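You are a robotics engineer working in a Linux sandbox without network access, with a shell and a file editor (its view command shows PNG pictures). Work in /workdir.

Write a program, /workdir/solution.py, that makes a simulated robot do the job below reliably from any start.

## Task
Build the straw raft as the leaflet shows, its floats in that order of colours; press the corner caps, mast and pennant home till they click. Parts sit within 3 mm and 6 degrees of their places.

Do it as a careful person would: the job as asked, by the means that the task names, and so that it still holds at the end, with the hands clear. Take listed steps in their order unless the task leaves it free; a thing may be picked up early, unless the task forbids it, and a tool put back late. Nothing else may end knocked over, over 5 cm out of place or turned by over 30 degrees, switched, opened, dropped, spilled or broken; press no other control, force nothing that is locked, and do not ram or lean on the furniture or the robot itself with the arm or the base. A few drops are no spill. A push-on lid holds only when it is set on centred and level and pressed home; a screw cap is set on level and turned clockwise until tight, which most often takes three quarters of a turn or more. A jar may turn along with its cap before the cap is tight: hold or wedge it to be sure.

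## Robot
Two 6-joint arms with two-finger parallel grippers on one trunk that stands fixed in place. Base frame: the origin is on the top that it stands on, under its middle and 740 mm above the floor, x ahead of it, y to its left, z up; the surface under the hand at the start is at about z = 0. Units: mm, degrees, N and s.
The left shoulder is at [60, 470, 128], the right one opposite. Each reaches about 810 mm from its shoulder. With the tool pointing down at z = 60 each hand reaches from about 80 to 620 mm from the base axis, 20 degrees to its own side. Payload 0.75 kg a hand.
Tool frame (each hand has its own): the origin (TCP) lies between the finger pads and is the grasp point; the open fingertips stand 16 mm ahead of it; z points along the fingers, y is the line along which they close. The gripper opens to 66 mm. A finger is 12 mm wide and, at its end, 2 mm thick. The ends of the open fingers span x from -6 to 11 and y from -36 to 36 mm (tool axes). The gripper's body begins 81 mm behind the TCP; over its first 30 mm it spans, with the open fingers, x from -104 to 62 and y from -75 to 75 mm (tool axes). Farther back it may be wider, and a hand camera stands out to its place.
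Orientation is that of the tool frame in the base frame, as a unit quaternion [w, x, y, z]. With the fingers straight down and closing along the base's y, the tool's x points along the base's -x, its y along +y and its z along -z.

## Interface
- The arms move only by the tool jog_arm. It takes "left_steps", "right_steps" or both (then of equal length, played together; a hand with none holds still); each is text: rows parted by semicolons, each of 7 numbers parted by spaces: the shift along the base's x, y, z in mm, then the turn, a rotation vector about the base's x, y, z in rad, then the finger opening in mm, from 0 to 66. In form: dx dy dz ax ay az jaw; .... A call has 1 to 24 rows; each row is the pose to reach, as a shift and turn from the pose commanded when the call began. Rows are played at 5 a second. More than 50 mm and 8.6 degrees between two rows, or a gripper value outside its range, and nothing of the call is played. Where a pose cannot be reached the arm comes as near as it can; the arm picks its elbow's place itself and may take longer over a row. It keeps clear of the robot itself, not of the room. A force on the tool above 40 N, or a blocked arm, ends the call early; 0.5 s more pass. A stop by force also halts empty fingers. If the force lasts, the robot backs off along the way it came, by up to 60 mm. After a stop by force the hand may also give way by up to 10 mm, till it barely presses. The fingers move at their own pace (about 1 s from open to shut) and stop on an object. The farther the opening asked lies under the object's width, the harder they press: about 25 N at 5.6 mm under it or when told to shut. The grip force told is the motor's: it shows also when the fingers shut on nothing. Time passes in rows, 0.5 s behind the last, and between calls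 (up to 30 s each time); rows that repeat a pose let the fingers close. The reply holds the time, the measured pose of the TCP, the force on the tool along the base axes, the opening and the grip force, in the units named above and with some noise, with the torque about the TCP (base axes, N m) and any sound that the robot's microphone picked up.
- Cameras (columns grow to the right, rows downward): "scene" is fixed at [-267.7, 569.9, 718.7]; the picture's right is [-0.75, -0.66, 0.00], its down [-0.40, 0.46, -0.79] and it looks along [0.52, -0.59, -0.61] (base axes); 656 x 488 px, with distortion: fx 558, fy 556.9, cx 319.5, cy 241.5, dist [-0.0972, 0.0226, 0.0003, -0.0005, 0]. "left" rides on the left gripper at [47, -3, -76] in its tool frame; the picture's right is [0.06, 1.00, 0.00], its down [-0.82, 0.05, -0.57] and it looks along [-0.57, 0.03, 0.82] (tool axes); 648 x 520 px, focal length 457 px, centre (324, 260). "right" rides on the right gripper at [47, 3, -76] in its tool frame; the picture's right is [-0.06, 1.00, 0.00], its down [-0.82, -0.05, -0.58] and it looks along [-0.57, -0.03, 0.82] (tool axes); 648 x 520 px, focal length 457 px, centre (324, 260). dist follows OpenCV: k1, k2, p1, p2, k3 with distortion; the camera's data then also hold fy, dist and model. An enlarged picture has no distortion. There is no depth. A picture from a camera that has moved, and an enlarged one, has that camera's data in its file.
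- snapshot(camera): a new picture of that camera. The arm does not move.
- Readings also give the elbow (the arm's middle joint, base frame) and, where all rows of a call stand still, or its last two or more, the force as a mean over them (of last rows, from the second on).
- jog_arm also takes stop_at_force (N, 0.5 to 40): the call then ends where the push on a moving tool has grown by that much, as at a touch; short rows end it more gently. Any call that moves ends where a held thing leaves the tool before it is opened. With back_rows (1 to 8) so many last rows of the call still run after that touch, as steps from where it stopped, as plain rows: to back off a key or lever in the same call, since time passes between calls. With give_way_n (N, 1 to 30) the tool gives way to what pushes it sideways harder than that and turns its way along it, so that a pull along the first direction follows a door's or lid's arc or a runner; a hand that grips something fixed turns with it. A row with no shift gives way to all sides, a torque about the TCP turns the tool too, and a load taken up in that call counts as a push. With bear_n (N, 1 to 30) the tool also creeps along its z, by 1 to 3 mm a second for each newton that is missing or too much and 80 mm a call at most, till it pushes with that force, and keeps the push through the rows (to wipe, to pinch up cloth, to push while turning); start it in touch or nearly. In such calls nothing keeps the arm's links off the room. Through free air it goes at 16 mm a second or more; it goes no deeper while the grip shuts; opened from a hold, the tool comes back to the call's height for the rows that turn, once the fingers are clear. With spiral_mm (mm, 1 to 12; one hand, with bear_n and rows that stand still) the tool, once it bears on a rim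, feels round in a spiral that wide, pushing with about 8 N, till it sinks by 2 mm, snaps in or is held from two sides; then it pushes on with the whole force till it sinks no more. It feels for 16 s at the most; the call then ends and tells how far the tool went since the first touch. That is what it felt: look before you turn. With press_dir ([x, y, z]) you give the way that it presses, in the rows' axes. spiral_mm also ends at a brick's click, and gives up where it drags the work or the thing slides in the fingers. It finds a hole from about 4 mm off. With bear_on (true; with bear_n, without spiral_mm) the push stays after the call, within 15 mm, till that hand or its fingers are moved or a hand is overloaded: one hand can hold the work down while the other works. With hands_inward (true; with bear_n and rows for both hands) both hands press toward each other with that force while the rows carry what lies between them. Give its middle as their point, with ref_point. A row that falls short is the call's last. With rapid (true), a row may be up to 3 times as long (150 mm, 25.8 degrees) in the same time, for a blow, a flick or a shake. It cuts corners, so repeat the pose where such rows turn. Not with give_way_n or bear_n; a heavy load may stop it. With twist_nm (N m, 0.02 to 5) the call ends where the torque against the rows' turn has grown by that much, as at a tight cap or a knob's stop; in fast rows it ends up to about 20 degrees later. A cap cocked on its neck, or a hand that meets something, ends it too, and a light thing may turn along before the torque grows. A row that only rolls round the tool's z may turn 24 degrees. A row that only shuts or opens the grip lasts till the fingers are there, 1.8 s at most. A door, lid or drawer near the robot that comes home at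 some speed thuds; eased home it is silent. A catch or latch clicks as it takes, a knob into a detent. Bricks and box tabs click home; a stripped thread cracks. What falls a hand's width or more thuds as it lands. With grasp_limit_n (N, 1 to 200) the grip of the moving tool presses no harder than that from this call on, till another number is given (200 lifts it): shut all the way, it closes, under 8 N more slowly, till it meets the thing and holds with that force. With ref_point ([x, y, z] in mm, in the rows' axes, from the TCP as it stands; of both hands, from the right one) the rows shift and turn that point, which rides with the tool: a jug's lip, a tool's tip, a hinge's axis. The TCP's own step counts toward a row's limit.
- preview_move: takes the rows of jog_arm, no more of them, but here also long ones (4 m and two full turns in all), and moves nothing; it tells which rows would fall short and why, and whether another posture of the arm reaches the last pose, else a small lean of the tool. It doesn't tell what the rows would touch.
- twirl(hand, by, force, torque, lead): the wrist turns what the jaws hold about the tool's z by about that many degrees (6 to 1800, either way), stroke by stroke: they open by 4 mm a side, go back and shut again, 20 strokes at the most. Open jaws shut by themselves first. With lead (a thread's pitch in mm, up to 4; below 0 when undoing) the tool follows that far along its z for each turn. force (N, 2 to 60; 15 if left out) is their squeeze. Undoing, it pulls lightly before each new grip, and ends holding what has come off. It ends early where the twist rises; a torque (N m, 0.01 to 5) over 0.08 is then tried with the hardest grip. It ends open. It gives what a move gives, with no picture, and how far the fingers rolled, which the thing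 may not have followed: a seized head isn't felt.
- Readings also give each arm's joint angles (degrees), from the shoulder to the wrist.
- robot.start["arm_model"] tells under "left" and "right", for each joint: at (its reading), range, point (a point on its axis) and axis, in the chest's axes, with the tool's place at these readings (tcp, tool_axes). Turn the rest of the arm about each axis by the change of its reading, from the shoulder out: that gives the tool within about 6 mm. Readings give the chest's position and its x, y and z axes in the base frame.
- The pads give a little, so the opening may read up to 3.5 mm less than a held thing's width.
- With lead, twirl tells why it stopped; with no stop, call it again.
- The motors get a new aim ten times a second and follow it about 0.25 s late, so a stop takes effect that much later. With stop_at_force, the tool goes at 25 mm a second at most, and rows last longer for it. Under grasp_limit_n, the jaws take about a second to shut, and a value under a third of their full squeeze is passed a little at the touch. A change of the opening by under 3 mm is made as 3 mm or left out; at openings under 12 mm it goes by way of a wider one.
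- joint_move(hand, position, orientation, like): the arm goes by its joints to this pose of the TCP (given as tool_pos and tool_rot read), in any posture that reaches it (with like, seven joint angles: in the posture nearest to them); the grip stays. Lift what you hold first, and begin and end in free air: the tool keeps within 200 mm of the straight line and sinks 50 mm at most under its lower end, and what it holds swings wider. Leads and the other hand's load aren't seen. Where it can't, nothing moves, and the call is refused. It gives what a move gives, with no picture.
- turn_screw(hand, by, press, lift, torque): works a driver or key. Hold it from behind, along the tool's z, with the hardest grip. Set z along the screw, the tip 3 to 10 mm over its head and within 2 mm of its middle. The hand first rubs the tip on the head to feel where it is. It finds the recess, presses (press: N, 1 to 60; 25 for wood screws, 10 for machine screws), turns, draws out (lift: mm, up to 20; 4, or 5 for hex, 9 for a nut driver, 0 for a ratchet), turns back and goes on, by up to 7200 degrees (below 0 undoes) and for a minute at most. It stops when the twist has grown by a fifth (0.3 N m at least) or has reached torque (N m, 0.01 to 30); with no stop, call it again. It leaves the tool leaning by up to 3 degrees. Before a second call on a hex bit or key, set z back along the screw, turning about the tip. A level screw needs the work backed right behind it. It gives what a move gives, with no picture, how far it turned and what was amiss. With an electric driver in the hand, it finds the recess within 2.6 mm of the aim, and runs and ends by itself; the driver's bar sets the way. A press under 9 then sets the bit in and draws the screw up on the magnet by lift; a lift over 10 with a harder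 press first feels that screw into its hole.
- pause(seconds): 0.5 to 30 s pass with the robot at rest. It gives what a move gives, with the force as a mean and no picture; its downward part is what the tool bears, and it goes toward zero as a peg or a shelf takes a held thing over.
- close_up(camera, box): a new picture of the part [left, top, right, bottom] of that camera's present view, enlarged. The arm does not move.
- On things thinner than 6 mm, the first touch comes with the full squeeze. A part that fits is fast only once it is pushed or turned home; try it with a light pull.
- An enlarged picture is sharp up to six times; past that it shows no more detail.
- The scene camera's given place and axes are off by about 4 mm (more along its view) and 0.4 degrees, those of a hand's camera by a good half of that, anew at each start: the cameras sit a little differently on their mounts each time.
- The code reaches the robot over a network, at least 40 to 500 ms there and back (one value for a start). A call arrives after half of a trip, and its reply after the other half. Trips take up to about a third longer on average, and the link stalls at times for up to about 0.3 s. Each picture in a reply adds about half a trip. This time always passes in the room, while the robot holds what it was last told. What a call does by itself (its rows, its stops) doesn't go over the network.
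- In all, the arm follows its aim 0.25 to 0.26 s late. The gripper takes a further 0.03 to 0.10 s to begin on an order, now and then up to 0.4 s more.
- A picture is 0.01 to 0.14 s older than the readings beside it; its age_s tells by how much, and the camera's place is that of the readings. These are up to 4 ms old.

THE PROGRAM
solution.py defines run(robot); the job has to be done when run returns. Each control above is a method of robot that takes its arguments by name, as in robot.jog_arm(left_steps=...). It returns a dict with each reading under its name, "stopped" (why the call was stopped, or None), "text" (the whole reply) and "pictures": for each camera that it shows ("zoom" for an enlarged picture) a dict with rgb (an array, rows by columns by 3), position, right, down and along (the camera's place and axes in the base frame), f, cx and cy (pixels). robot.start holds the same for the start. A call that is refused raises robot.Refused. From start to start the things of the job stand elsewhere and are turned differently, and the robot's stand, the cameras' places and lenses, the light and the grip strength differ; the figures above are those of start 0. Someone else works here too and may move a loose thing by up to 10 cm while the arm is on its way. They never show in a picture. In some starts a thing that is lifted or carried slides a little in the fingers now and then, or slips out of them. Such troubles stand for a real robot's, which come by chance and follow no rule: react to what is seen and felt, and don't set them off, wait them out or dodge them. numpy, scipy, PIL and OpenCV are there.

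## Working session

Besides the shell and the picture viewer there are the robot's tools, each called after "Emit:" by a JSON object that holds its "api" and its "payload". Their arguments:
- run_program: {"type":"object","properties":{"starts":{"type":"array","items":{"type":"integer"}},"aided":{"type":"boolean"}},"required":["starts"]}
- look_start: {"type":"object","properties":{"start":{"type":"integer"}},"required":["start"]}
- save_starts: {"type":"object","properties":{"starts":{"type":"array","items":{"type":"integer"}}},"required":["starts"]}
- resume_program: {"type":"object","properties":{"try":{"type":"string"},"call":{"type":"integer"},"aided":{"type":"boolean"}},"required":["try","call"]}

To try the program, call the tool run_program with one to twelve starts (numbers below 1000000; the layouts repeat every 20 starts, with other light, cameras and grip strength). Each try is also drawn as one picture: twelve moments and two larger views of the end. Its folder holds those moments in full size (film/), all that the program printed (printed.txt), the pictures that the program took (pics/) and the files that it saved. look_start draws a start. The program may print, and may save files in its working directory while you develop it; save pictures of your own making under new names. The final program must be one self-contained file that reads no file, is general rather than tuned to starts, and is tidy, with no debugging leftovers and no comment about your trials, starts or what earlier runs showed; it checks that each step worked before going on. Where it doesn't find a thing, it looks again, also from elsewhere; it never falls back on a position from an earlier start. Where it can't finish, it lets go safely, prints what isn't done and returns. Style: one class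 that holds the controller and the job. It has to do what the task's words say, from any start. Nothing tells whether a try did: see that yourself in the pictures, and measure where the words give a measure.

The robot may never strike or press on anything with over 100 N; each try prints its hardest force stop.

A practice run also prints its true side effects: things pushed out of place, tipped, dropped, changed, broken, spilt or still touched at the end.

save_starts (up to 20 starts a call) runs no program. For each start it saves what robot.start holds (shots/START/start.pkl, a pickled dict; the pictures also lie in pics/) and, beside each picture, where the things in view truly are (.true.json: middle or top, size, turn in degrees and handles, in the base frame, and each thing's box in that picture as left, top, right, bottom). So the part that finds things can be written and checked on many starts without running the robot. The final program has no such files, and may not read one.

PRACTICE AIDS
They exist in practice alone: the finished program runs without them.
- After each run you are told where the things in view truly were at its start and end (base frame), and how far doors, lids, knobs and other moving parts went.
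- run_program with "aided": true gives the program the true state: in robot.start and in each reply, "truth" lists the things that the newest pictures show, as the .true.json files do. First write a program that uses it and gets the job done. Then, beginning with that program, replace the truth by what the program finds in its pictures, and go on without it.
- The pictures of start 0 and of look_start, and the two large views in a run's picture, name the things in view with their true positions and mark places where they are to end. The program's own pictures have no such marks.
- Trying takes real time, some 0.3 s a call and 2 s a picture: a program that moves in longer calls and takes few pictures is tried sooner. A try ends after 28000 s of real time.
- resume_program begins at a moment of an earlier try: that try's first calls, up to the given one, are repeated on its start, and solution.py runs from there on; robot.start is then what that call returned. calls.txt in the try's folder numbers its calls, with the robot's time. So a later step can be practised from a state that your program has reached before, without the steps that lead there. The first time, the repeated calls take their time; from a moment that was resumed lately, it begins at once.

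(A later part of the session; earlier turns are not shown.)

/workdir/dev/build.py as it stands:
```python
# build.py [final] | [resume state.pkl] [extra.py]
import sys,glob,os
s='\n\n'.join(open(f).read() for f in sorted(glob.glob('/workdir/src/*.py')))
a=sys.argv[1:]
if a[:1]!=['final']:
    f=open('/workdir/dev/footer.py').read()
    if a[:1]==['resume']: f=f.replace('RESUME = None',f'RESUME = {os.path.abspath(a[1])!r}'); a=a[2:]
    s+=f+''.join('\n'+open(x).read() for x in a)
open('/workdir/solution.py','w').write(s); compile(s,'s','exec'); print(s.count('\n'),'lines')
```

```bash
cd /workdir && cat src/0_head.py src/c_kit.py src/d_arm.py; cat dev/footer.py
```

```text
"""Builds the straw raft with two arms.

The hand cameras find each part by its colour and measure it by fitting the edges of its shape. One Kalman filter
holds the places of all things together with the errors of both arms. One hand carries a part while the other
hand's camera watches it against its seat; the part is then eased in by the readings, and checked afterwards.
Units: mm, degrees, N.
"""
from itertools import product
from types import SimpleNamespace as Record

import cv2
import numpy as np
from scipy.linalg import block_diag
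from scipy.optimize import linear_sum_assignment
from scipy.spatial import ConvexHull
from scipy.spatial.distance import cdist
from scipy.spatial.transform import Rotation

UP = np.array([0.0, 0.0, 1.0])
# ---------------------------------------------------------------- the kit

BOARD_TOP = 8.6
FINGERTIP, PAD_MIDDLE = 15.5, 3.3
SPINS = about(2, np.arange(0, 360, 15))
HALF_TURNS = about(2, np.array([0, 180]))
LYING = about(1, 90)
PAD = np.array([PAD_MIDDLE, 0, FINGERTIP - 4])
PAD_POINTS = PAD + [(-15, 0, 0), (15, 0, 0)]
PUSHES = np.array([about(1, 180 + lean) @ at(4 * np.sign(lean) - PAD_MIDDLE, 0, -FINGERTIP)
                   for lean in range(-40, 41, 10)])     # the shut fingertips on a top, flat or on their lower corner
# Ways to get at a grip in a tight place: the jaws less far open, or askew, so that they turn the part as they shut.
KNACKS = [Record(skew=at(*PAD) @ about(0, tilt) @ about(2, twist) @ at(*-PAD), gap=gap + abs(tilt) / 8,
                 cost=cost + (abs(tilt) + abs(twist)) / 4)
          for gap, cost, tilt, twist in [(12, 0, 0, 0), *product([7.5], [2], (0, -8, 8, -16, 16), (0, -7, 7))]]
BOARD_SPOTS = np.array(list(product(range(-145, 106, 15), range(-350, 351, 15), [0])), float)

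USUAL = dict(
    rests=[np.eye(4)],          # how it may lie on level ground
    lays=[0],                   # which of these it may be put down in
    twins=np.eye(4)[None],      # the turns that leave it the same
    spin=None,                  # the axis that it is round about
    turns=(0,),                 # the turns on the ground that leave it nearly the same
    flip=None,                  # the turn that swaps its unlike ends
    pit=None,                   # the mouth of a hole that tells its ends apart
    mates=[(0, 0, 0)],          # the points that have to meet the seat
    rolls=0.0,                  # how far it may roll between the pads when it is held by a round part
    squeeze=200,                # the jaws' greatest force
    aside=10,                   # the angle between two views of it that make its place sure
    enough=14, match=0.5,       # so many edge points have to be in view, and this share of them has to fit
    shown=0.8, trust=1.0)       # the share that has to be in view to find it, and the weight of its edges


def grip(width, point, lean, spin=0, roll=0, lead=4.0, lowest=None, cost=0.0):
    """The tool's pose in a thing's frame, the width between the jaws, and a cost. It comes from the thing's top,
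    leaning about the line of its jaws; the fingertips end a lead past the point, or their lowest corner that high."""
    tool = at(*point) @ about(0, roll) @ about(2, spin) @ about(1, 180 + lean) @ at(-PAD_MIDDLE, 0, lead - FINGERTIP)
    if lowest is not None:
        tool[2, 3] += lowest - carry(tool, [(PAD_MIDDLE + x, 0, FINGERTIP) for x in (-5, 5)])[:, 2].min()
    return tool, width, cost


def kind_of(parts, marked=None, unseen=(), grips=(), **traits):
    """A kind of thing: its coloured parts, of which the first few may be marked as those to find it by,
    its solids that give no edges, its grips, and the traits in which it is not as usual."""
    body = shape([s for part in [p for p, _ in parts] + list(unseen) for s in part.solids])
    mark = shape([s for part, _ in parts[:marked] for s in part.solids])
    size = np.ptp(np.vstack([s.corners for s in body.solids]), axis=0).max()
    probes, cloud = skin(mark, max(2.5, size / 60)), skin(body, max(5.0, size / 30))
    free = np.diag([1.0] * 3 + [axis != traits.get("spin") for axis in range(3)])
    return Record(parts=parts, free=free, colour=parts[0][1], body=body, size=size, cloud=cloud,
                  probes=probes[np.random.default_rng(0).permutation(len(probes))[:120]],
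                  centre=(cloud.min(0) + cloud.max(0)) / 2, area=sum(s.hull.area for s in mark.solids) / 4,
                  **dict(zip(("grips", "widths", "costs"), map(np.array, zip(*grips)))), **{**USUAL, **traits})


def frame_kind():
    parts = []
    for s in (1, -1):
        parts += [box((-97, 97), (82 * s, 104 * s), (0, 8.1)), box((82.1 * s, 91.9 * s), (-85, 85), (0, 5.1)),
                  box((-77.7, 77.7), (101.2 * s, 104 * s), (1, 16.3))]
        parts += [block([(x + e * half, y * s, z) for e in (1, -1) for y in (82, 99.9)
                         for half, z in ((6.5, 1), (6.5, 15.3), (4.6, 18.6))]) for x in range(-78, 79, 26)]
        for e in (1, -1):
            parts += [box((79 * e, 96.9 * e), (82.1 * s, 99.8 * s), (1, 20.9)),
                      moved(at(87 * e, 91 * s, 0), turned([(4, 17), (4, 39.1), (3.1, 40)]))]
    return kind_of([(joined(*parts), "white")], enough=120, match=0.45, shown=0.6)


def board_kind():
    slab = box((-154.4, 114), (-360, 360), (-BOARD_TOP, 0), 8)
    rails = [box((-140, 100), (y - 4, y + 4), (0, 8.5)) for y in (180, 320)]
    rails += [box((x - 4, x + 4), (-295, -140), (0, 8.5)) for x in (-50, 60)]
    stand = moved(at(-40, -335, 0), turned([(11.5, 0), (11.5, 22)]))
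    return kind_of([(slab, "wood")], unseen=rails + [stand], enough=30, match=0.4, trust=0.1,
                   floor=shape([s for part in [slab] + rails for s in part.solids]))


def leaflet_kind():
    def sheet(half):
        return block([(x + back, y, z) for x, z in ((0, 0), (149, 266)) for y in (-half, half) for back in (0, 1)], 8)

    return kind_of([(sheet(210), "white")], unseen=[moved(at(1, 0, -1), sheet(225))], enough=20, trust=0.02)


def float_kind(colour):
    straw = turned([(5.9, -99.8), (5.9, 99.8)], 4)
    straw.edges = np.vstack([rim(5.9, z, (1, 0), (1, 0), 1.0).edges for z in (-99.8, 99.8)])
    grips = [grip(12, (x, 0, 0), lean, lowest=-4.0, cost=(x / 25) ** 2) for x in range(-40, 41, 20)
             for lean in range(-50, 51, 10)]
    return kind_of([(moved(LYING, straw), colour)], rests=[at(0, 0, 6)], twins=HALF_TURNS, spin=0, squeeze=12,
                   grips=grips, mates=[(-91, 0, 0), (91, 0, 0)], enough=25)


def bar_kind():
    bar = joined(box((-98, 98), (-9, 9), (0, 8)), turned([(4, 1), (4, 19), (3, 20)]),
                 *[moved(at(x, 0, 0), bore(4.5, 8)) for x in (-87, 87)])
    grips = [grip(18, (x, 0, 4), lean, lowest=2.0, cost=(x / 25) ** 2) for x in range(-60, 61, 15)
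             for lean in range(-50, 51, 10)]
    grips += [grip(8, (0, 0, 14), lean, spin, lowest=10, cost=4) for spin in range(0, 180, 15)
              for lean in range(-60, 61, 15)]
    rests = [np.eye(4), at(0, 0, 1) @ about(0, 25), at(0, 0, 9) @ about(0, 90)]
    return kind_of([(bar, "green")], rests=rests, twins=HALF_TURNS, grips=grips, mates=[(-87, 0, 0), (87, 0, 0)],
                   enough=30, rolls=1.5)


def deck_kind():
    deck = joined(box((-103, 103), (-23, 23), (0, 6)), moved(at(-45, 0, 0), turned([(8, 1), (8, 20.5), (6.5, 22)])),
                  moved(at(25, 0, 0), turned([(8.3, 1), (8.3, 22)])), moved(at(25, 0, 0), bore(5.5, 22)),
                  *[moved(at(x, 0, 0), bore(4.5, 6)) for x in (-91, 91)])
    grips = [grip(46, (x, 0, 3), lean, spin, lowest=1.2, cost=(x / 20) ** 2) for x in range(-45, 46, 15)
             for lean in range(-50, 51, 10) for spin in (0, 180)]
    grips += [grip(16.3, (x, 0, 14), lean, spin, lowest=9, cost=abs(x) / 12) for x in (25, -45)
              for spin in range(0, 360, 15) for lean in range(-45, 46, 15)]
    return kind_of([(deck, "brown")], turns=(0, 180), flip=about(2, 180), pit=at(25, 0, 22), grips=grips,
                   mates=[(-91, 0, 0), (91, 0, 0)], enough=40, rolls=1.5)


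def cap_kind():
    cap = joined(turned([(8, 0), (8, 15.5), (6.5, 17)]), bore(5.5, 0, -1))
    grips = [grip(16, (0, 0, 11.5 if abs(lean) < 35 else 10 if abs(lean) < 90 else 7), lean, lead=3.5)
             for lean in range(-170, 181, 10)]
    grips += [grip(17, (0, 0, 8.5), 0, roll=roll, lead=5, cost=3) for roll in (90, -90)]
    rests = [np.eye(4), at(0, 0, 17) @ about(0, 180), at(-8.5, 0, 8) @ LYING]
    return kind_of([(cap, "black")], rests=rests, twins=SPINS, spin=2, turns=(0, 180), pit=about(0, 180),
                   flip=rests[1], grips=grips, lays=[0, 2], aside=28)


def ring_kind():
    grips = [grip(39, (0, 0, 0), lean, lowest=-3.8) for lean in range(-40, 41, 10)]
    return kind_of([(torus(14.5, 5), "orange")], rests=[at(0, 0, 5.5)], twins=SPINS, spin=2, grips=grips)


def mast_kind():
    top = joined(turned([(4, 33), (4, 149), (3, 150)], 3), turned([(6.5, 32), (6.5, 35)]))
    foot = turned([(3, 0), (4, 1), (4, 34)], 3)
    grips = [grip(8, (0, 0, z), side * lean, cost=(z - 44) / 15) for z in (44, 60, 80) for side in (1, -1)
             for lean in range(35, 86, 10)]
    return kind_of([(top, "purple"), (foot, "purple")], marked=1, rests=[np.eye(4), at(-75, 0, 5) @ LYING],
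                   twins=SPINS, spin=2, turns=(0, 180), flip=at(0, 0, 150) @ about(0, 180), grips=grips,
                   match=0.6, lays=[1])


def sail_kind():
    stripes = [box((7.4 * s, 46 * s), (-0.65, 0.65), z) for s in (1, -1) for z in ((17.6, 31.2), (44.8, 58.4))]
    cloth = joined(turned([(7.2, 0), (7.2, 90)], 3), bore(4.6, 90), box((-46, 46), (-0.6, 0.6), (4, 72)))
    grips = [grip(14.4, (0, 0, 84), lean, spin) for lean in range(-70, 71, 10) for spin in range(0, 180, 15)]
    return kind_of([(joined(*stripes), "red"), (cloth, "white")], marked=1, twins=HALF_TURNS, turns=(0, 180),
                   rests=[np.eye(4), at(0, 45, 7.2) @ about(0, 90)], grips=grips, match=0.4,
                   mates=[(-15, 0, 0), (15, 0, 0)], enough=40, rolls=7)


def pennant_kind():
    flag = block([(x, y, z) for y in (-0.65, 0.65) for x, z in ((6, 4), (6, 22), (36, 14))], 1.5)
    pennant = joined(turned([(7, 0), (7, 22.5), (5.5, 24)]), flag, bore(5.3, 0, -1))
    grips = [grip(14, (0, 0, 15), lean, spin + skew, cost=abs(skew) / 20) for lean in range(-70, 71, 10)
             for spin in (0, 180) for skew in (-12, 0, 12)]
    rests = [np.eye(4)] + [at(0, 12 * s, 7) @ about(0, 90 * s) @ about(2, -10 * s) for s in (1, -1)]
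    return kind_of([(pennant, "pink")], rests=rests, grips=grips, match=0.65, rolls=10,
                   mates=[(-15, 0, 0), (15, 0, 0)])


def seat_of(name, on, point, entry, turn=0, click=False):
    """A part's place: a point on what carries it, its turn on the frame, and how far above it the fit begins."""
    return Record(name=name, on=on, point=point, entry=entry, turn=turn, click=click)


KINDS = {"frame": frame_kind(), "board": board_kind(), "leaflet": leaflet_kind(),
         **{f"{colour} float": float_kind(colour) for colour in ("red", "yellow", "blue")},
         "bar": bar_kind(), "cap": cap_kind(), "deck": deck_kind(), "ring": ring_kind(), "mast": mast_kind(),
         "sail": sail_kind(), "pennant": pennant_kind()}

FLOAT_ORDER = ("red", "yellow", "blue", "blue", "yellow", "red")
STEPS = [
    [seat_of(f"{colour} float", "frame", (65 - 26 * n, 0, 14), 10.6, 90) for n, colour in enumerate(FLOAT_ORDER)],
    [seat_of("bar", "frame", (0, y, 21), 19) for y in (91, -91)],
    [seat_of("cap", "frame", (x, y, 29), 11, click=True) for x in (87, -87) for y in (91, -91)],
    [seat_of("deck", "bar", (0, 0, 8), 12, -90)],
    [seat_of("ring", "deck", (-45, 0, 11.6), 16)],
    [seat_of("mast", "deck", (25, 0, 6), 16, click=True)],
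    [seat_of("sail", "mast", (0, 0, 35.2), 115, 90)],
    [seat_of("pennant", "mast", (0, 0, 138), 12, -90, click=True)],
]
# ---------------------------------------------------------------- the arms and the room they have

SHOULDERS = {"left": (60, 470, 128), "right": (60, -470, 128)}
JOINT_AXES = (2, 1, 1, 0, 1, 0)
JOINT_RANGE = np.array([(-150, -95, 32, -110, 12, -168), (150, 66, 172, 110, 121, 168)])
FRICTION = np.array([0.2, 0.85, 0.3, 0.02, 0.02, 0.02])     # how far a joint's command leads it while it moves
TURNABOUT = np.array([0.04, 0.35, 0.1, 0.05, 0.05, 0.05])   # the least move that is worth reversing a joint for
STIFFNESS = np.array([1.0, 4.0, 5.5, 2.7, 2.7, 2.7])        # N m per degree
OPEN = 66.0

FINGER = block([(x, y, FINGERTIP) for x in (-1.7, 8.3) for y in (-0.1, 1.46)]
               + [(x, y, -30) for x in (-17.9, 17.4) for y in (4.4, 21.4)], 1.5)
FINGER_ROOT = shape(box((-27, 33), (4.5, 27), (-81, -29.5)).solids)
PALM = shape([box(*span).solids[0] for span in (
    ((-35, 35), (-75, 75), (-111, -81)), ((35, 62), (-20, 20), (-100, -81)),
    ((-122, -35), (-32, 32), (-155, -95)), ((-38, 38), (-38, 38), (-215, -111)))])
ARM_BASE, UPPER_ARM, FOREARM = (shape(box(*span, 50).solids) for span in (
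    ((-130, 65), (-65, 65), (-128, 25)), ((-30, 75), (-35, 35), (0, 330)), ((-20, 300), (-35, 35), (-28, 28))))
TRUNK = shape(turned([(55, 0), (55, 600)], 50).solids)
FINGER_POINTS, ROOT_POINTS, PALM_POINTS = skin(FINGER, 4), skin(FINGER_ROOT, 12), skin(PALM, 12)
COARSE_POINTS = [skin(part, 30) for part in (FINGER, PALM, UPPER_ARM, FOREARM)]
MIRROR = np.diag([1.0, -1, 1, 1])
FINGERS = {1: (FINGER, FINGER_ROOT), -1: (block(carry(MIRROR, FINGER.solids[0].corners), 1.5), moved(MIRROR, FINGER_ROOT))}

CELL, CORNER, CELLS = 2.0, np.array([-140.0, -660.0]), np.array([470, 660])


def mount_of(name):
    """A hand camera's drawn pose in its tool's frame."""
    side = 1 if name == "left" else -1
    along = unit((-0.5738, 0.0349 * side, 0.8182))
    down = unit(np.cross(along, (0.0604 * side, 0.9982, 0)))
    return pose(np.c_[np.cross(down, along), down, along], (47, -2.85 * side, -75.9))


def links(q):
    """The frames of the six joints and of the tool, seen from the shoulder."""
    q = np.moveaxis(np.asarray(q, float), -1, 0)
    frames = [about(2, q[0])]
    for link in (about(1, q[1]), at(60, 0, 300) @ about(1, q[2] - 90), about(0, q[3]),
                 at(300, 0, 0) @ about(1, q[4]), about(0, q[5]), at(200, 0, 0) @ about(1, 90)):
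        frames.append(frames[-1] @ link)
    return frames


def joints_for(tools):
    """The joint angles for tool poses seen from the shoulder; out of reach, the elbow comes out straight."""
    x, y, z = np.moveaxis(tools[..., :3, 3] - 200 * tools[..., :3, 2], -1, 0)
    upper, bend, span = np.hypot(300, 60), np.arctan2(60, 300), np.sqrt(x * x + y * y + z * z)
    inner = np.arccos(np.clip((upper ** 2 + span ** 2 - 300 ** 2) / (2 * upper * span), -1, 1))
    elbow = np.arccos(np.clip((span ** 2 - upper ** 2 - 300 ** 2) / (2 * upper * 300), -1, 1))
    arm = np.degrees([np.arctan2(y, x), np.arctan2(np.hypot(x, y), z) - inner - bend, elbow + bend])
    wrist = about(1, 90 - arm[1] - arm[2]) @ about(2, -arm[0]) @ tools @ about(1, -90)
    hand = np.degrees([np.arctan2(wrist[..., 1, 0], -wrist[..., 2, 0]), np.arccos(np.clip(wrist[..., 0, 0], -1, 1)),
                       np.arctan2(wrist[..., 0, 1], wrist[..., 0, 2])])
    return np.moveaxis(np.concatenate([arm, hand]), 0, -1)


def within(q, beyond):
    return np.all((q > JOINT_RANGE[0] - beyond) & (q < JOINT_RANGE[1] + beyond))


def strain(q):
    """How awkward each posture is; infinite beyond the joints' range."""
    spare = np.minimum((q - JOINT_RANGE[0]) / (20, 8, 45, 30, 25, 15), (JOINT_RANGE[1] - q) / (20, 8, 20, 30, 15, 15))
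    cost = (np.maximum(1 - spare, 0) ** 2).sum(-1) * 3
    return np.where(spare.min(-1) > 0, cost + (q[..., 3] / 70) ** 2 + (q[..., 5] / 170) ** 2, np.inf)


def paired(points, jaw):
    """Points of one finger, as those of both at that opening, or at each of many."""
    points = points + np.multiply.outer(jaw, [(0, 0.5, 0)])
    return np.concatenate([points, points * (1, -1, 1)], axis=-2)


def cells(points):
    index = np.clip((points[..., :2] - CORNER) / CELL + 0.5, 0, CELLS - 1).astype(int)
    return index[..., 0], index[..., 1]


def relief(shapes):
    """A map of the height of the shapes (with their poses) over the table."""
    top = np.zeros(CELLS, np.float32)
    for part, T in shapes:
        for s in part.solids:
            corners = carry(T, s.corners)
            (i0, i1), (j0, j1) = cells(np.array([corners.min(0) - CELL, corners.max(0) + 2 * CELL]))
            normals = s.planes[:, :3] @ T[:3, :3].T
            room = normals @ T[:3, 3] - s.planes[:, 3] + np.hypot(*normals[:, :2].T)
            room = room - np.outer(CORNER[0] + CELL * np.arange(i0, i1), normals[:, 0])[:, None]
            room = room - np.outer(CORNER[1] + CELL * np.arange(j0, j1), normals[:, 1])
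            rise = np.where(np.abs(normals[:, 2]) < 1e-3, 1e-3, normals[:, 2])
            upper, lower = (room / rise)[..., rise > 0].min(-1), (room / rise)[..., rise < 0].max(-1)
            top[i0:i1, j0:j1] = np.maximum(top[i0:i1, j0:j1], np.where(upper >= lower, upper, 0))
    return top


def widened(top, margin):
    return cv2.dilate(top, cv2.getStructuringElement(cv2.MORPH_ELLIPSE, (2 * int(margin / CELL) + 1,) * 2))


def headroom(top, points):
    """How far the lowest of each set of points stays above the map."""
    return (points[..., 2] - top[cells(points)]).min(-1)


# ================= dev footer =================
import pickle, os, time, sys
np.set_printoptions(precision=1, suppress=True, linewidth=200)
SHARED = list(KINDS.values()) + [s for ss in STEPS for s in ss]
class _P(pickle.Pickler):
    def persistent_id(self, o):
        if isinstance(o, Record):
            for i, s in enumerate(SHARED):
                if o is s: return i
class _U(pickle.Unpickler):
    def persistent_load(self, i): return SHARED[i]
class Tap:
    def __init__(s, r): s.r = r; s.start = r.start; s.Refused = r.Refused; s.n = 0; s.t = r.start.get('t', 0); s.rec = [('start', {}, s.pack(r.start))]
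    def pack(s, rep):
        return {**rep, 'pictures': {c: {**p, 'rgb': cv2.imencode('.png', p['rgb'], [cv2.IMWRITE_PNG_COMPRESSION, 1])[1]} for c, p in rep.get('pictures', {}).items()}} if LIVE else None
    def __getattr__(s, name):
        def f(**k):
            s.n += 1; rep = getattr(s.r, name)(**k); s.t = rep.get('t', s.t); s.rec.append((name, k, s.pack(rep))); s.last = rep
            t = rep['text']
            for line in t.split('\n'):
                if any(w in line for w in ('heard', 'thud', 'reach', 'stopped', 'short', 'crack')) and 'stopped: None' not in line: log('  !!', line[:230])
            return rep
        return f
LIVE = True; B = None; VIEWS = []; DEPTH = [0]
LOG = open('log.txt', 'w')
def log(*a): _print(f'{B.robot.n:3d} {B.robot.t:5.0f}' + ' ' * DEPTH[0], *a, flush=True, file=LOG)
def short(x):
    if isinstance(x, Record): return getattr(x, 'name', None) or (x.arm.name[0] + str(getattr(x, 'no', '')) if hasattr(x, 'arm') else '')
    return ''
def paint(view, fit):
    if not hasattr(view, 'im'): return
    for p, i, s in zip(project(view, carry(fit.pose, fit.samples.place)), fit.samples.inner, fit.share):
        cv2.circle(view.im, (int((p[0] + .5) * 16 - 8), int((p[1] + .5) * 16 - 8)), 10, (0, 0, 255) if s < 0.1 else (255, 255, 0) if i else (0, 255, 0), -1, cv2.LINE_AA, 4)
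_fit_edges = fit_edges; LAST = [None, None]
def fit_edges(view, kind, *a, **k):
    f = _fit_edges(view, kind, *a, **k); LAST[:] = view, f; return f
def flush_views(keep=0):
    while len(VIEWS) > keep:
        v = VIEWS.pop(0); im = np.ascontiguousarray(v.im[::-1, ::-1]); cv2.putText(im, f'{v.no} {v.arm.name}', (5, 22), 0, .7, (255, 255, 255), 2)
        cv2.imwrite(f'{OUT}v{v.no:04d}.jpg', im, [cv2.IMWRITE_JPEG_QUALITY, 92])
OUT = ''
class Dev(RaftBuilder):
    def keep(s, v):
        v.im = np.clip(v.rgb[:, :, ::-1], 0, 255).astype(np.uint8).copy(); v.no = s.robot.n + (1000 if v.arm.name == 'right' and not s.robot.n else 0); VIEWS.append(v); flush_views(6); return v
    def view_of(s, *a): return s.keep(super().view_of(*a))
    def look_closely(s, *a): return s.keep(super().look_closely(*a))
    def absorb(s, o, node, T, info):
        v, f = LAST; k = getattr(node, 'kind', None); c = at(*k.centre) if k else np.eye(4)
        d = unstep(inv(s.between(o, node)[0] @ c) @ T @ c); sd0 = np.sqrt(np.diag(doubt_at(s.doubt_between(o, node), c)))
        super().absorb(o, node, T, info); sd = np.sqrt(np.diag(doubt_at(s.doubt_between(o, node), c)))
        if f is not None and f.pose is T:
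            paint(v, f)
            if short(node) not in ('board', 'leaflet') or np.abs(d[:3]).max() > 2:
                log(f'  see {short(v)} {short(node) or "hand"} n{len(f.share)} m{f.match:.2f} d{d[:3]}{np.degrees(d[3:])} sd{sd0[:3].max():.1f}>{sd[:3]}{np.degrees(sd[3:])}')
    def track(s, view, thing, *a, **k):
        r = super().track(view, thing, *a, **k)
        if r is False:
            if LAST[1] is not None: paint(*LAST)
            log(f'  MISS {short(view)} {thing.name}', LAST[1] and f'n{len(LAST[1].share)} m{LAST[1].match:.2f}')
        return r
    def offset(s, arm, *a):
        r = super().offset(arm, *a); s.trail.append(f'{r[0]:.0f}/{np.linalg.norm(r[1]):.1f}' + (f's{r[2]:.1f}' if r[2] > .6 else '') + (f'F{arm.force[2]:.0f}' if arm.force[2] > 7 else '')); return r
    def ease(s, arm, goal, way, short_, *a, **k):
        s.trail = []
        try: return super().ease(arm, goal, way, short_, *a, **k)
        finally: log(f'  ease {short_:.0f}:', ' '.join(s.trail))
    def misfit(s, thing, seat):
        r = super().misfit(thing, seat)
        if getattr(s, 'quiet', 0): s.quiet.append(f'{thing.name[:3]} {np.linalg.norm(r[0]):.1f}/{r[1]:.1f}')
        elif np.linalg.norm(r[0]) < 15: log(f'  misfit {thing.name} {r[0]} {r[1]:.1f}')
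        return r
    def press(s, arm, give):
        n = len(s.robot.rec); super().press(arm, give)
        log('  press', *[f"{r[arm.name + '_tool_pos'][2]:.1f}F{r[arm.name + '_force'][2]:.0f}" for _, _, r in s.robot.rec[n - 1:] if r])
    def swap_ends(s, view, thing):
        if thing.kind.flip is not None and LIVE:
            T, h = s.between(view.arm.camera, thing)[0], s.hiders(s.where(view.arm.camera), [thing])
            fs = [fit_edges(view, thing.kind, T @ t, doubt_of(0.3, 0.5), h) for t in (np.eye(4), thing.kind.flip)]
            log('  ends', thing.name, *[f and f'{f.worth:.2f}{darker_pit(view, thing.kind, f.pose, h):+.2f}' for f in fs])
        return super().swap_ends(view, thing)
    def review(s):
        s.save(); s.quiet = ['REVIEW']
        try: return super().review()
        finally: log(*s.quiet); s.quiet = 0
    def save(s):
        if LIVE:
            with open(f's{s.robot.n:04d}.pkl', 'wb') as f: _P(f).dump({k: v for k, v in s.__dict__.items() if k != 'robot'})
    def advance(s, seats):
        s.save(); log('ADVANCE', seats[0].name); return super().advance(seats)
def traced(name):
    inner = getattr(Dev, name)
    def f(s, *a, **k):
        n0 = s.robot.n; DEPTH[0] += 1
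        try: r = inner(s, *a, **k); return r
        except RuntimeError as e: r = f'ERR {e}'; raise
        except BaseException: r = 'CRASH'; raise
        finally:
            DEPTH[0] -= 1; arm = a[1].arm if name == 'grasp' else a[0] if a and any(a[0] is x for x in s.arms) else None
            extra = f' tcp{s.where(arm.tool)[:3, 3].round().astype(int)} lean{angle(s.where(arm.tool)[:3, 2], -UP):.0f} w{arm.width:.1f} f{arm.force.round().astype(int)}' if arm else ''
            if name == 'discover':
                if r is True: T = s.where(a[1]); log(f'FOUND {a[1].name} {carry(T, a[1].kind.centre)} x{T[:3, 0]} z{T[:3, 2]}')
            else: log(f'{name}<{n0}', *([arm.name, a[0].name, f'k{[k is a[1].knack for k in KNACKS].index(True)}'] if name == 'grasp' else [short(x) for x in a[:2] if short(x)]), ('-> ' + str(r)) if isinstance(r, (str, bool)) else '', extra)
    setattr(Dev, name, f)
for _n in 'discover park station travel grasp turn_true let_go insert push_home set_down calibrate'.split(): traced(_n)
RESUME = None
SAID = []; _print = print
def print(*a, **k): log('SAID', *a); _print(B.robot.n, *[x.replace('Trying again: ', '') for x in a], end=' | ')
def run(robot):
    global B
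    B = Dev(Tap(robot))
    if RESUME:
        with open(RESUME, 'rb') as f: B.__dict__.update(_U(f).load())
        B.robot.n = int(RESUME[-8:-4]); Dev.calibrate = lambda s: None; B.note(robot.start)
        for t in B.things: vars(t).update({'clicked': False, 'pushed': 0, 'tries': 0, 'width': 0, **vars(t)})
    try: B.run()
    finally:
        flush_views()
        if LIVE: pickle.dump((RESUME, B.robot.rec), open('rec.pkl', 'wb'))
        _print('cpu', round(time.process_time()))
```

Emit:
{"api": "resume_program", "payload": {"try": "runs/020_start29", "call": 888}}

```text
start 29: the program ran to its end; ended at 1237 s after 62 calls; force stops 0; side effects: none; picture: runs/021_start29/film.png
truly, at the start (base frame, mm): red float middle [295.0, 250.0, 23.0], turned -90.0 degrees; yellow float middle [381.0, 250.0, 23.0], turned -90.0 degrees; blue float middle [252.0, 250.0, 23.0], turned -90.0 degrees; blue float middle [424.0, 250.0, 23.0], turned -90.0 degrees; yellow float middle [467.0, 250.0, 23.0], turned -90.0 degrees; red float middle [338.0, 250.0, 23.0], turned -90.0 degrees; green clamp bar middle [284.0, -152.0, 24.0], turned -98.0 degrees; green clamp bar middle [311.0, -428.0, 10.0], turned -125.0 degrees; brown deck middle [385.0, -268.0, 28.0], turned 0.0 degrees; striped sail middle [435.0, -330.0, 54.0], turned 0.0 degrees; black corner cap middle [148.0, -147.0, 9.0], turned -58.0 degrees; black corner cap middle [510.0, -19.0, 8.0], turned 97.0 degrees; purple mast middle [340.0, -335.0, 84.0], turned -90.0 degrees; pink pennant middle [250.0, -254.0, 21.0], turned -90.0 degrees; white raft frame middle [380.0, 0.0, 29.0], turned -90.0 degrees; straw raft board middle [360.0, 0.0, 20.0], turned -90.0 degrees
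truly, at the end (base frame, mm): red float middle [313.0, 2.0, 23.0], turned -90.0 degrees; yellow float middle [340.0, 2.0, 23.0], turned -90.0 degrees; blue float middle [392.0, 2.0, 23.0], turned -90.0 degrees; blue float middle [366.0, 2.0, 23.0], turned -90.0 degrees; yellow float middle [417.0, 2.0, 23.0], turned -90.0 degrees; red float middle [444.0, 2.0, 23.0], turned -90.0 degrees; green clamp bar middle [378.0, -90.0, 40.0], turned -90.0 degrees; green clamp bar middle [378.0, 92.0, 40.0], turned -90.0 degrees; brown deck middle [377.0, 0.0, 49.0], turned -90.0 degrees; orange life ring middle [377.0, 46.0, 49.0], turned 105.0 degrees; striped sail middle [377.0, -25.0, 125.0], turned 86.0 degrees; black corner cap middle [292.0, 93.0, 47.0], turned 48.0 degrees; black corner cap middle [292.0, -89.0, 47.0], turned -98.0 degrees; black corner cap middle [466.0, 92.0, 47.0], turned 167.0 degrees; black corner cap middle [466.0, -90.0, 47.0], turned -112.0 degrees; purple mast middle [377.0, -25.0, 119.0], turned -17.0 degrees
950 The raft is built. | cpu 8
```

```bash
cd /workdir && cat dev/l.sh; cut -c1-220 runs/021_start29/log.txt | grep -v "see .*\(float\|bar\|cap\|board\|leaflet\)" | tail -70
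```

```text
# l.sh RUN from to [pattern of extra lines]: compact log
awk -v a=$2 -v b=$3 '$1>=a && $1<=b' /workdir/runs/$1*/log.txt | if [ -n "$4" ]; then grep -v "station<\|park<\|travel<\|let_go<" | awk -v p="$4" '!/ see / || $0~p'; else grep -v " see \|station<\|park<\|travel<\|let_go<"; fi | sed 's/  */ /g; s/^ //' | cut -d' ' -f1,3- | cut -c1-${W:-175}
890  1158   see r890 pennant n58 m0.67 d[-0.1 -0.1 -0.1][-0.  0. -0.] sd0.2>[0.1 0.2 0.2][0.2 0.2 0.1]
891  1162 station<890 right -> True  tcp[ 260 -226  275] lean3 w66.0 f[0 0 4]
892  1162   see r892 frame n381 m0.81 d[-0.7 -0.1 -0.3][-0.   0.1  0. ] sd0.4>[0.1 0.2 0.2][0.1 0.1 0.1]
892  1162   see r892 deck n354 m0.60 d[ 0. -0. -0.][ 0. -0. -0.] sd0.2>[0.2 0.1 0.2][0.2 0.1 0. ]
892  1162   see r892 ring n53 m0.60 d[-0.  -0.  -0.1][-0.2 -0.  -0. ] sd0.2>[0.2 0.1 0.2][0.4 0.5 0. ]
892  1162   see r892 mast n52 m0.91 d[-0.  0.  0.][0. 0. 0.] sd0.3>[0.2 0.2 0.2][0.1 0.1 0. ]
892  1162   see r892 sail n337 m0.80 d[ 0.  -0.   0.1][ 0.  0. -0.] sd0.2>[0.2 0.1 0.2][0.1 0.1 0.1]
893  1164 station<892 right -> True  tcp[ 256 -226  283] lean4 w66.0 f[5 6 3]
894  1164   see r894 frame n397 m0.86 d[0.2 0.1 0.1][ 0. -0. -0.] sd0.2>[0.1 0.2 0.2][0.1 0.1 0. ]
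894  1164   see r894 deck n358 m0.60 d[ 0. -0. -0.][ 0. -0. -0.] sd0.2>[0.2 0.1 0.2][0.1 0.1 0. ]
894  1164   see r894 ring n52 m0.75 d[ 0. -0. -0.][-0.1  0.1  0. ] sd0.2>[0.1 0.1 0.2][0.4 0.5 0. ]
894  1164   see r894 mast n52 m0.88 d[ 0.  0. -0.][ 0.  0. -0.] sd0.2>[0.2 0.1 0.2][0.1 0.1 0. ]
894  1164   see r894 sail n343 m0.79 d[ 0. -0.  0.][ 0.  0. -0.] sd0.2>[0.2 0.1 0.2][0.1 0.1 0.1]
894  1164 ADVANCE pennant
895  1167  travel<894 right   tcp[ 244 -259   90] lean19 w66.0 f[6 6 1]
896  1167    see r896 pennant n126 m0.88 d[-0.3 -0.3 -0.3][-0.4  0.3 -0.1] sd0.9>[0.4 0.1 0.5][0.3 0.4 0.2]
908  1180    ease 0: 58/0.8 43/1.5 30/0.8s0.6 20/2.4 19/0.7 16/0.6 14/1.9 12/3.1 10/1.9 7/1.3 5/0.7 1/0.6 -1/0.4
909  1182 grasp<894 right pennant k0   tcp[ 244 -238   35] lean20 w12.9 f[ 1 -1  6]
911  1187  travel<910 right   tcp[379 -21 244] lean19 w12.5 f[-13 -16  -9]
911  1187  station<911 left -> True  tcp[335 147 290] lean31 w65.7 f[0 1 0]
912  1187    see l912 deck n149 m1.00 d[0.1 0.  0.1][ 0. -0. -0.] sd0.3>[0.2 0.1 0.2][0.1 0.1 0.1]
912  1187    see l912 frame n214 m0.61 d[-0. -0.  0.][-0.  0. -0.] sd0.2>[0.1 0.2 0.2][0.1 0.1 0.1]
912  1187    see l912 mast n43 m0.96 d[0.  0.1 0.1][-0.1 -0.  -0. ] sd0.4>[0.2 0.3 0.2][0.1 0.1 0. ]
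912  1187    see l912 pennant n56 m1.00 d[ 0.5 -0.9 -0.1][ 0.5  0.6 -2.8] sd2.7>[0.9 1.2 0.5][0.6 0.9 4.4]
913  1187    see r913 deck n59 m0.83 d[ 0. -0.  0.][ 0. -0. -0.] sd0.3>[0.2 0.1 0.3][0.2 0.1 0.1]
913  1187    see r913 frame n126 m0.48 d[ 0. -0.  0.][ 0. -0.  0.] sd0.3>[0.1 0.2 0.2][0.1 0.1 0.1]
913  1187    see r913 mast n27 m0.71 d[ 0.1 -0.1  0. ][ 0. -0.  0.] sd0.4>[0.2 0.2 0.3][0.1 0.1 0. ]
913  1187    see r913 pennant n120 m0.90 d[-0.5 -2.8  0.2][  0.3  -0.6 -11.9] sd1.2>[0.2 0.1 0.2][0.2 0.3 0.1]
916  1192    ease 28: 36/4.7s14.2 33/2.4 33/1.1 26/1.1F7
917  1192    see l917 deck n147 m1.00 d[ 0. -0.  0.][ 0.  0. -0.] sd0.3>[0.2 0.1 0.2][0.1 0.1 0.1]
917  1192    see l917 frame n214 m0.63 d[-0.  -0.1 -0.1][0. 0. 0.] sd0.2>[0.1 0.2 0.2][0.1 0.1 0.1]
917  1192    see l917 mast n44 m0.90 d[-0.1 -0.1 -0.2][ 0.1 -0.   0. ] sd0.4>[0.2 0.3 0.2][0.2 0.1 0. ]
917  1192    see l917 pennant n66 m0.93 d[-0.2 -0.4 -0.5][ 0.   0.  -0.9] sd1.4>[0.5 0.6 0.3][0.3 0.7 2.3]
918  1192    see r918 deck n74 m1.00 d[ 0.1  0.1 -0. ][-0. -0.  0.] sd0.3>[0.2 0.1 0.3][0.1 0.1 0.1]
918  1192    see r918 mast n37 m0.95 d[ 0.2  0.1 -0. ][-0.  0.  0.] sd0.4>[0.2 0.3 0.3][0.2 0.1 0. ]
918  1192    see r918 pennant n119 m0.89 d[-0.1  0.2  0.1][-0.  -0.   0.8] sd0.6>[0.2 0.1 0.2][0.2 0.3 0.1]
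920  1195    ease 15: 26/1.2F7 17/0.8s0.8F8 12/0.6s0.9F8
930  1205    ease 15: 34/1.9s0.8 33/2.4F9 30/1.4F9 29/0.9F9 25/0.2F9 23/0.7F8 21/0.3F8 18/0.2F8 16/0.3F8 13/0.2F8
934  1209    ease 4: 13/0.2F8 11/0.5F7 9/0.1F7 6/0.9 4/0.5F7
935  1210    ease 2: 4/0.5F7 1/0.2
938  1214    !! heard: snap
939  1214    press 208.7F7 208.5F9 208.4F10 207.5F12 207.5F4
942  1220  let_go<939 right   tcp[382 -45 248] lean20 w66.0 f[5 5 5]
943  1220    see l943 deck n148 m1.00 d[ 0. -0.  0.][ 0.  0. -0.] sd0.3>[0.2 0.1 0.2][0.1 0.1 0.1]
943  1220    see l943 frame n212 m0.62 d[-0.  -0.1 -0.1][0. 0. 0.] sd0.2>[0.1 0.2 0.2][0.1 0.1 0.1]
943  1220    see l943 pennant n92 m0.95 d[-0.6  0.8  0.5][-1.7 -1.5  0.4] sd3.2>[1.  0.3 0.6][0.6 0.6 0.6]
944  1220    see r944 deck n85 m1.00 d[ 0.1 -0.1 -0. ][-0.  0. -0.] sd0.3>[0.2 0.1 0.3][0.1 0.1 0.1]
944  1220    see r944 frame n160 m0.52 d[-0.  -0.   0.1][0. 0. 0.] sd0.3>[0.1 0.2 0.2][0.1 0.1 0.1]
944  1220    see r944 pennant n147 m0.97 d[-0.2 -0.1  0.2][ 0.1 -0.1 -0.3] sd1.0>[0.2 0.1 0.2][0.3 0.3 0.1]
944  1220    misfit pennant [0. 0. 0.] 0.4
944  1220 insert<910 right pennant   tcp[382 -45 248] lean20 w66.0 f[5 5 5]
945  1226 station<944 left -> True  tcp[181  49 318] lean19 w65.7 f[  3 -17   9]
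946  1226   see l946 deck n376 m0.96 d[0.1 0.1 0.1][-0.  0. -0.] sd0.5>[0.2 0.3 0.4][0.3 0.3 0.2]
946  1226   see l946 frame n234 m0.89 d[-0.  -0.   0.1][ 0.  -0.  -0.1] sd0.3>[0.2 0.2 0.3][0.1 0.1 0.1]
946  1226   see l946 deck n374 m0.95 d[ 0.  0. -0.][-0.  0.  0.] sd0.3>[0.1 0.2 0.3][0.3 0.2 0.2]
946  1226   see l946 ring n69 m0.81 d[-0.1 -0.5  0.1][ 0.  0. -0.] sd0.4>[0.3 0.2 0.4][0.5 0.5 0. ]
946  1226   see l946 mast n16 m1.00 d[-0.1 -0.1 -0. ][-0.1  0.1  0. ] sd0.6>[0.4 0.4 0.5][0.3 0.2 0. ]
946  1226   see l946 sail n332 m0.74 d[-0.1  0.   0. ][ 0.  -0.   0.2] sd0.5>[0.2 0.3 0.3][0.2 0.2 0.3]
946  1226   see l946 pennant n148 m0.90 d[-0.   0.3  0.2][-0.   0.   0.9] sd2.7>[0.2 0.6 0.4][0.8 0.6 1.1]
947  1229 station<946 right -> True  tcp[ 387 -197  323] lean19 w66.0 f[14  8  9]
948  1229   see r948 deck n223 m0.97 d[-0. -0.  0.][-0.  -0.1 -0.1] sd0.4>[0.2 0.1 0.3][0.3 0.1 0.1]
948  1229   see r948 frame n489 m0.75 d[ 0.  -0.1  0.2][-0. -0.  0.] sd0.3>[0.1 0.2 0.2][0.1 0.1 0.1]
948  1229   see r948 deck n222 m0.99 d[-0.  0.  0.][-0. -0. -0.] sd0.2>[0.2 0.1 0.2][0.2 0.1 0.1]
948  1229   see r948 ring n29 m0.97 d[-0.2  0.   0.1][-0.   0.2 -0. ] sd0.3>[0.2 0.2 0.3][0.5 0.5 0. ]
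948  1229   see r948 sail n246 m0.73 d[ 0.1 -0.1  0. ][ 0.   0.1 -0.1] sd0.3>[0.2 0.1 0.2][0.1 0.2 0.2]
948  1229   see r948 pennant n128 m0.97 d[ 0.1  0.2 -0. ][-0.  -0.2 -0.7] sd0.5>[0.2 0.1 0.2][0.5 0.4 0.3]
948  1229 REVIEW red 0.6/0.3 yel 1.5/0.2 blu 0.6/0.5 blu 1.2/0.1 yel 1.2/0.1 red 1.1/0.0 bar 0.7/0.1 bar 0.8/0.2 cap 0.4/0.5 cap 0.5/0.5 cap 0.4/0.3 cap 0.4/0.2 dec 0.9/0.4 rin 1.2/0.8 mas 0.2/0.4 sai 1.0/3.6 pen 0.3/0.6
949  1234 park<948 left   tcp[229 404 257] lean15 w65.7 f[ 4 -1  5]
950  1237 park<949 right   tcp[ 225 -400  256] lean15 w66.0 f[4 0 6]
950  1237 SAID The raft is built.
```

View /workdir/runs/021_start29/film.png

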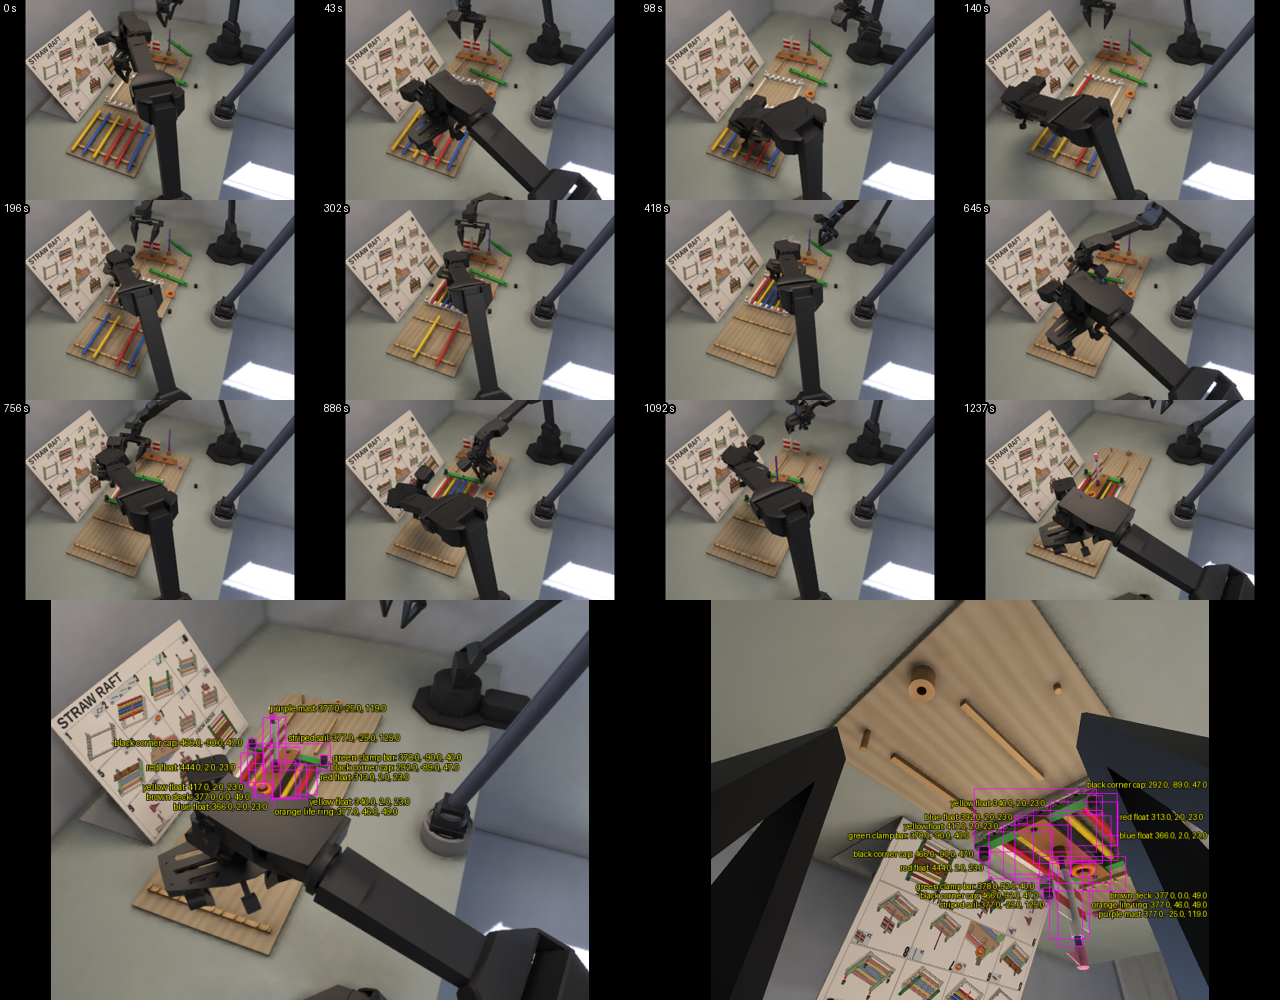

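```bash
cd /workdir && python3 dev/build.py && cat dev/s.sh
```

```text
1982 lines
# s.sh RUN: one line per trouble, and the review
for r in /workdir/runs/$1*; do echo "== $(basename $r)"; grep -a "SAID\|!!\|REVIEW" $r/log.txt | grep -v "heard: snap\|raft is built" | sed 's/  */ /g; s/SAID //; s/Trying again: //' | cut -c1-260 | head -${N:-14}; done
```

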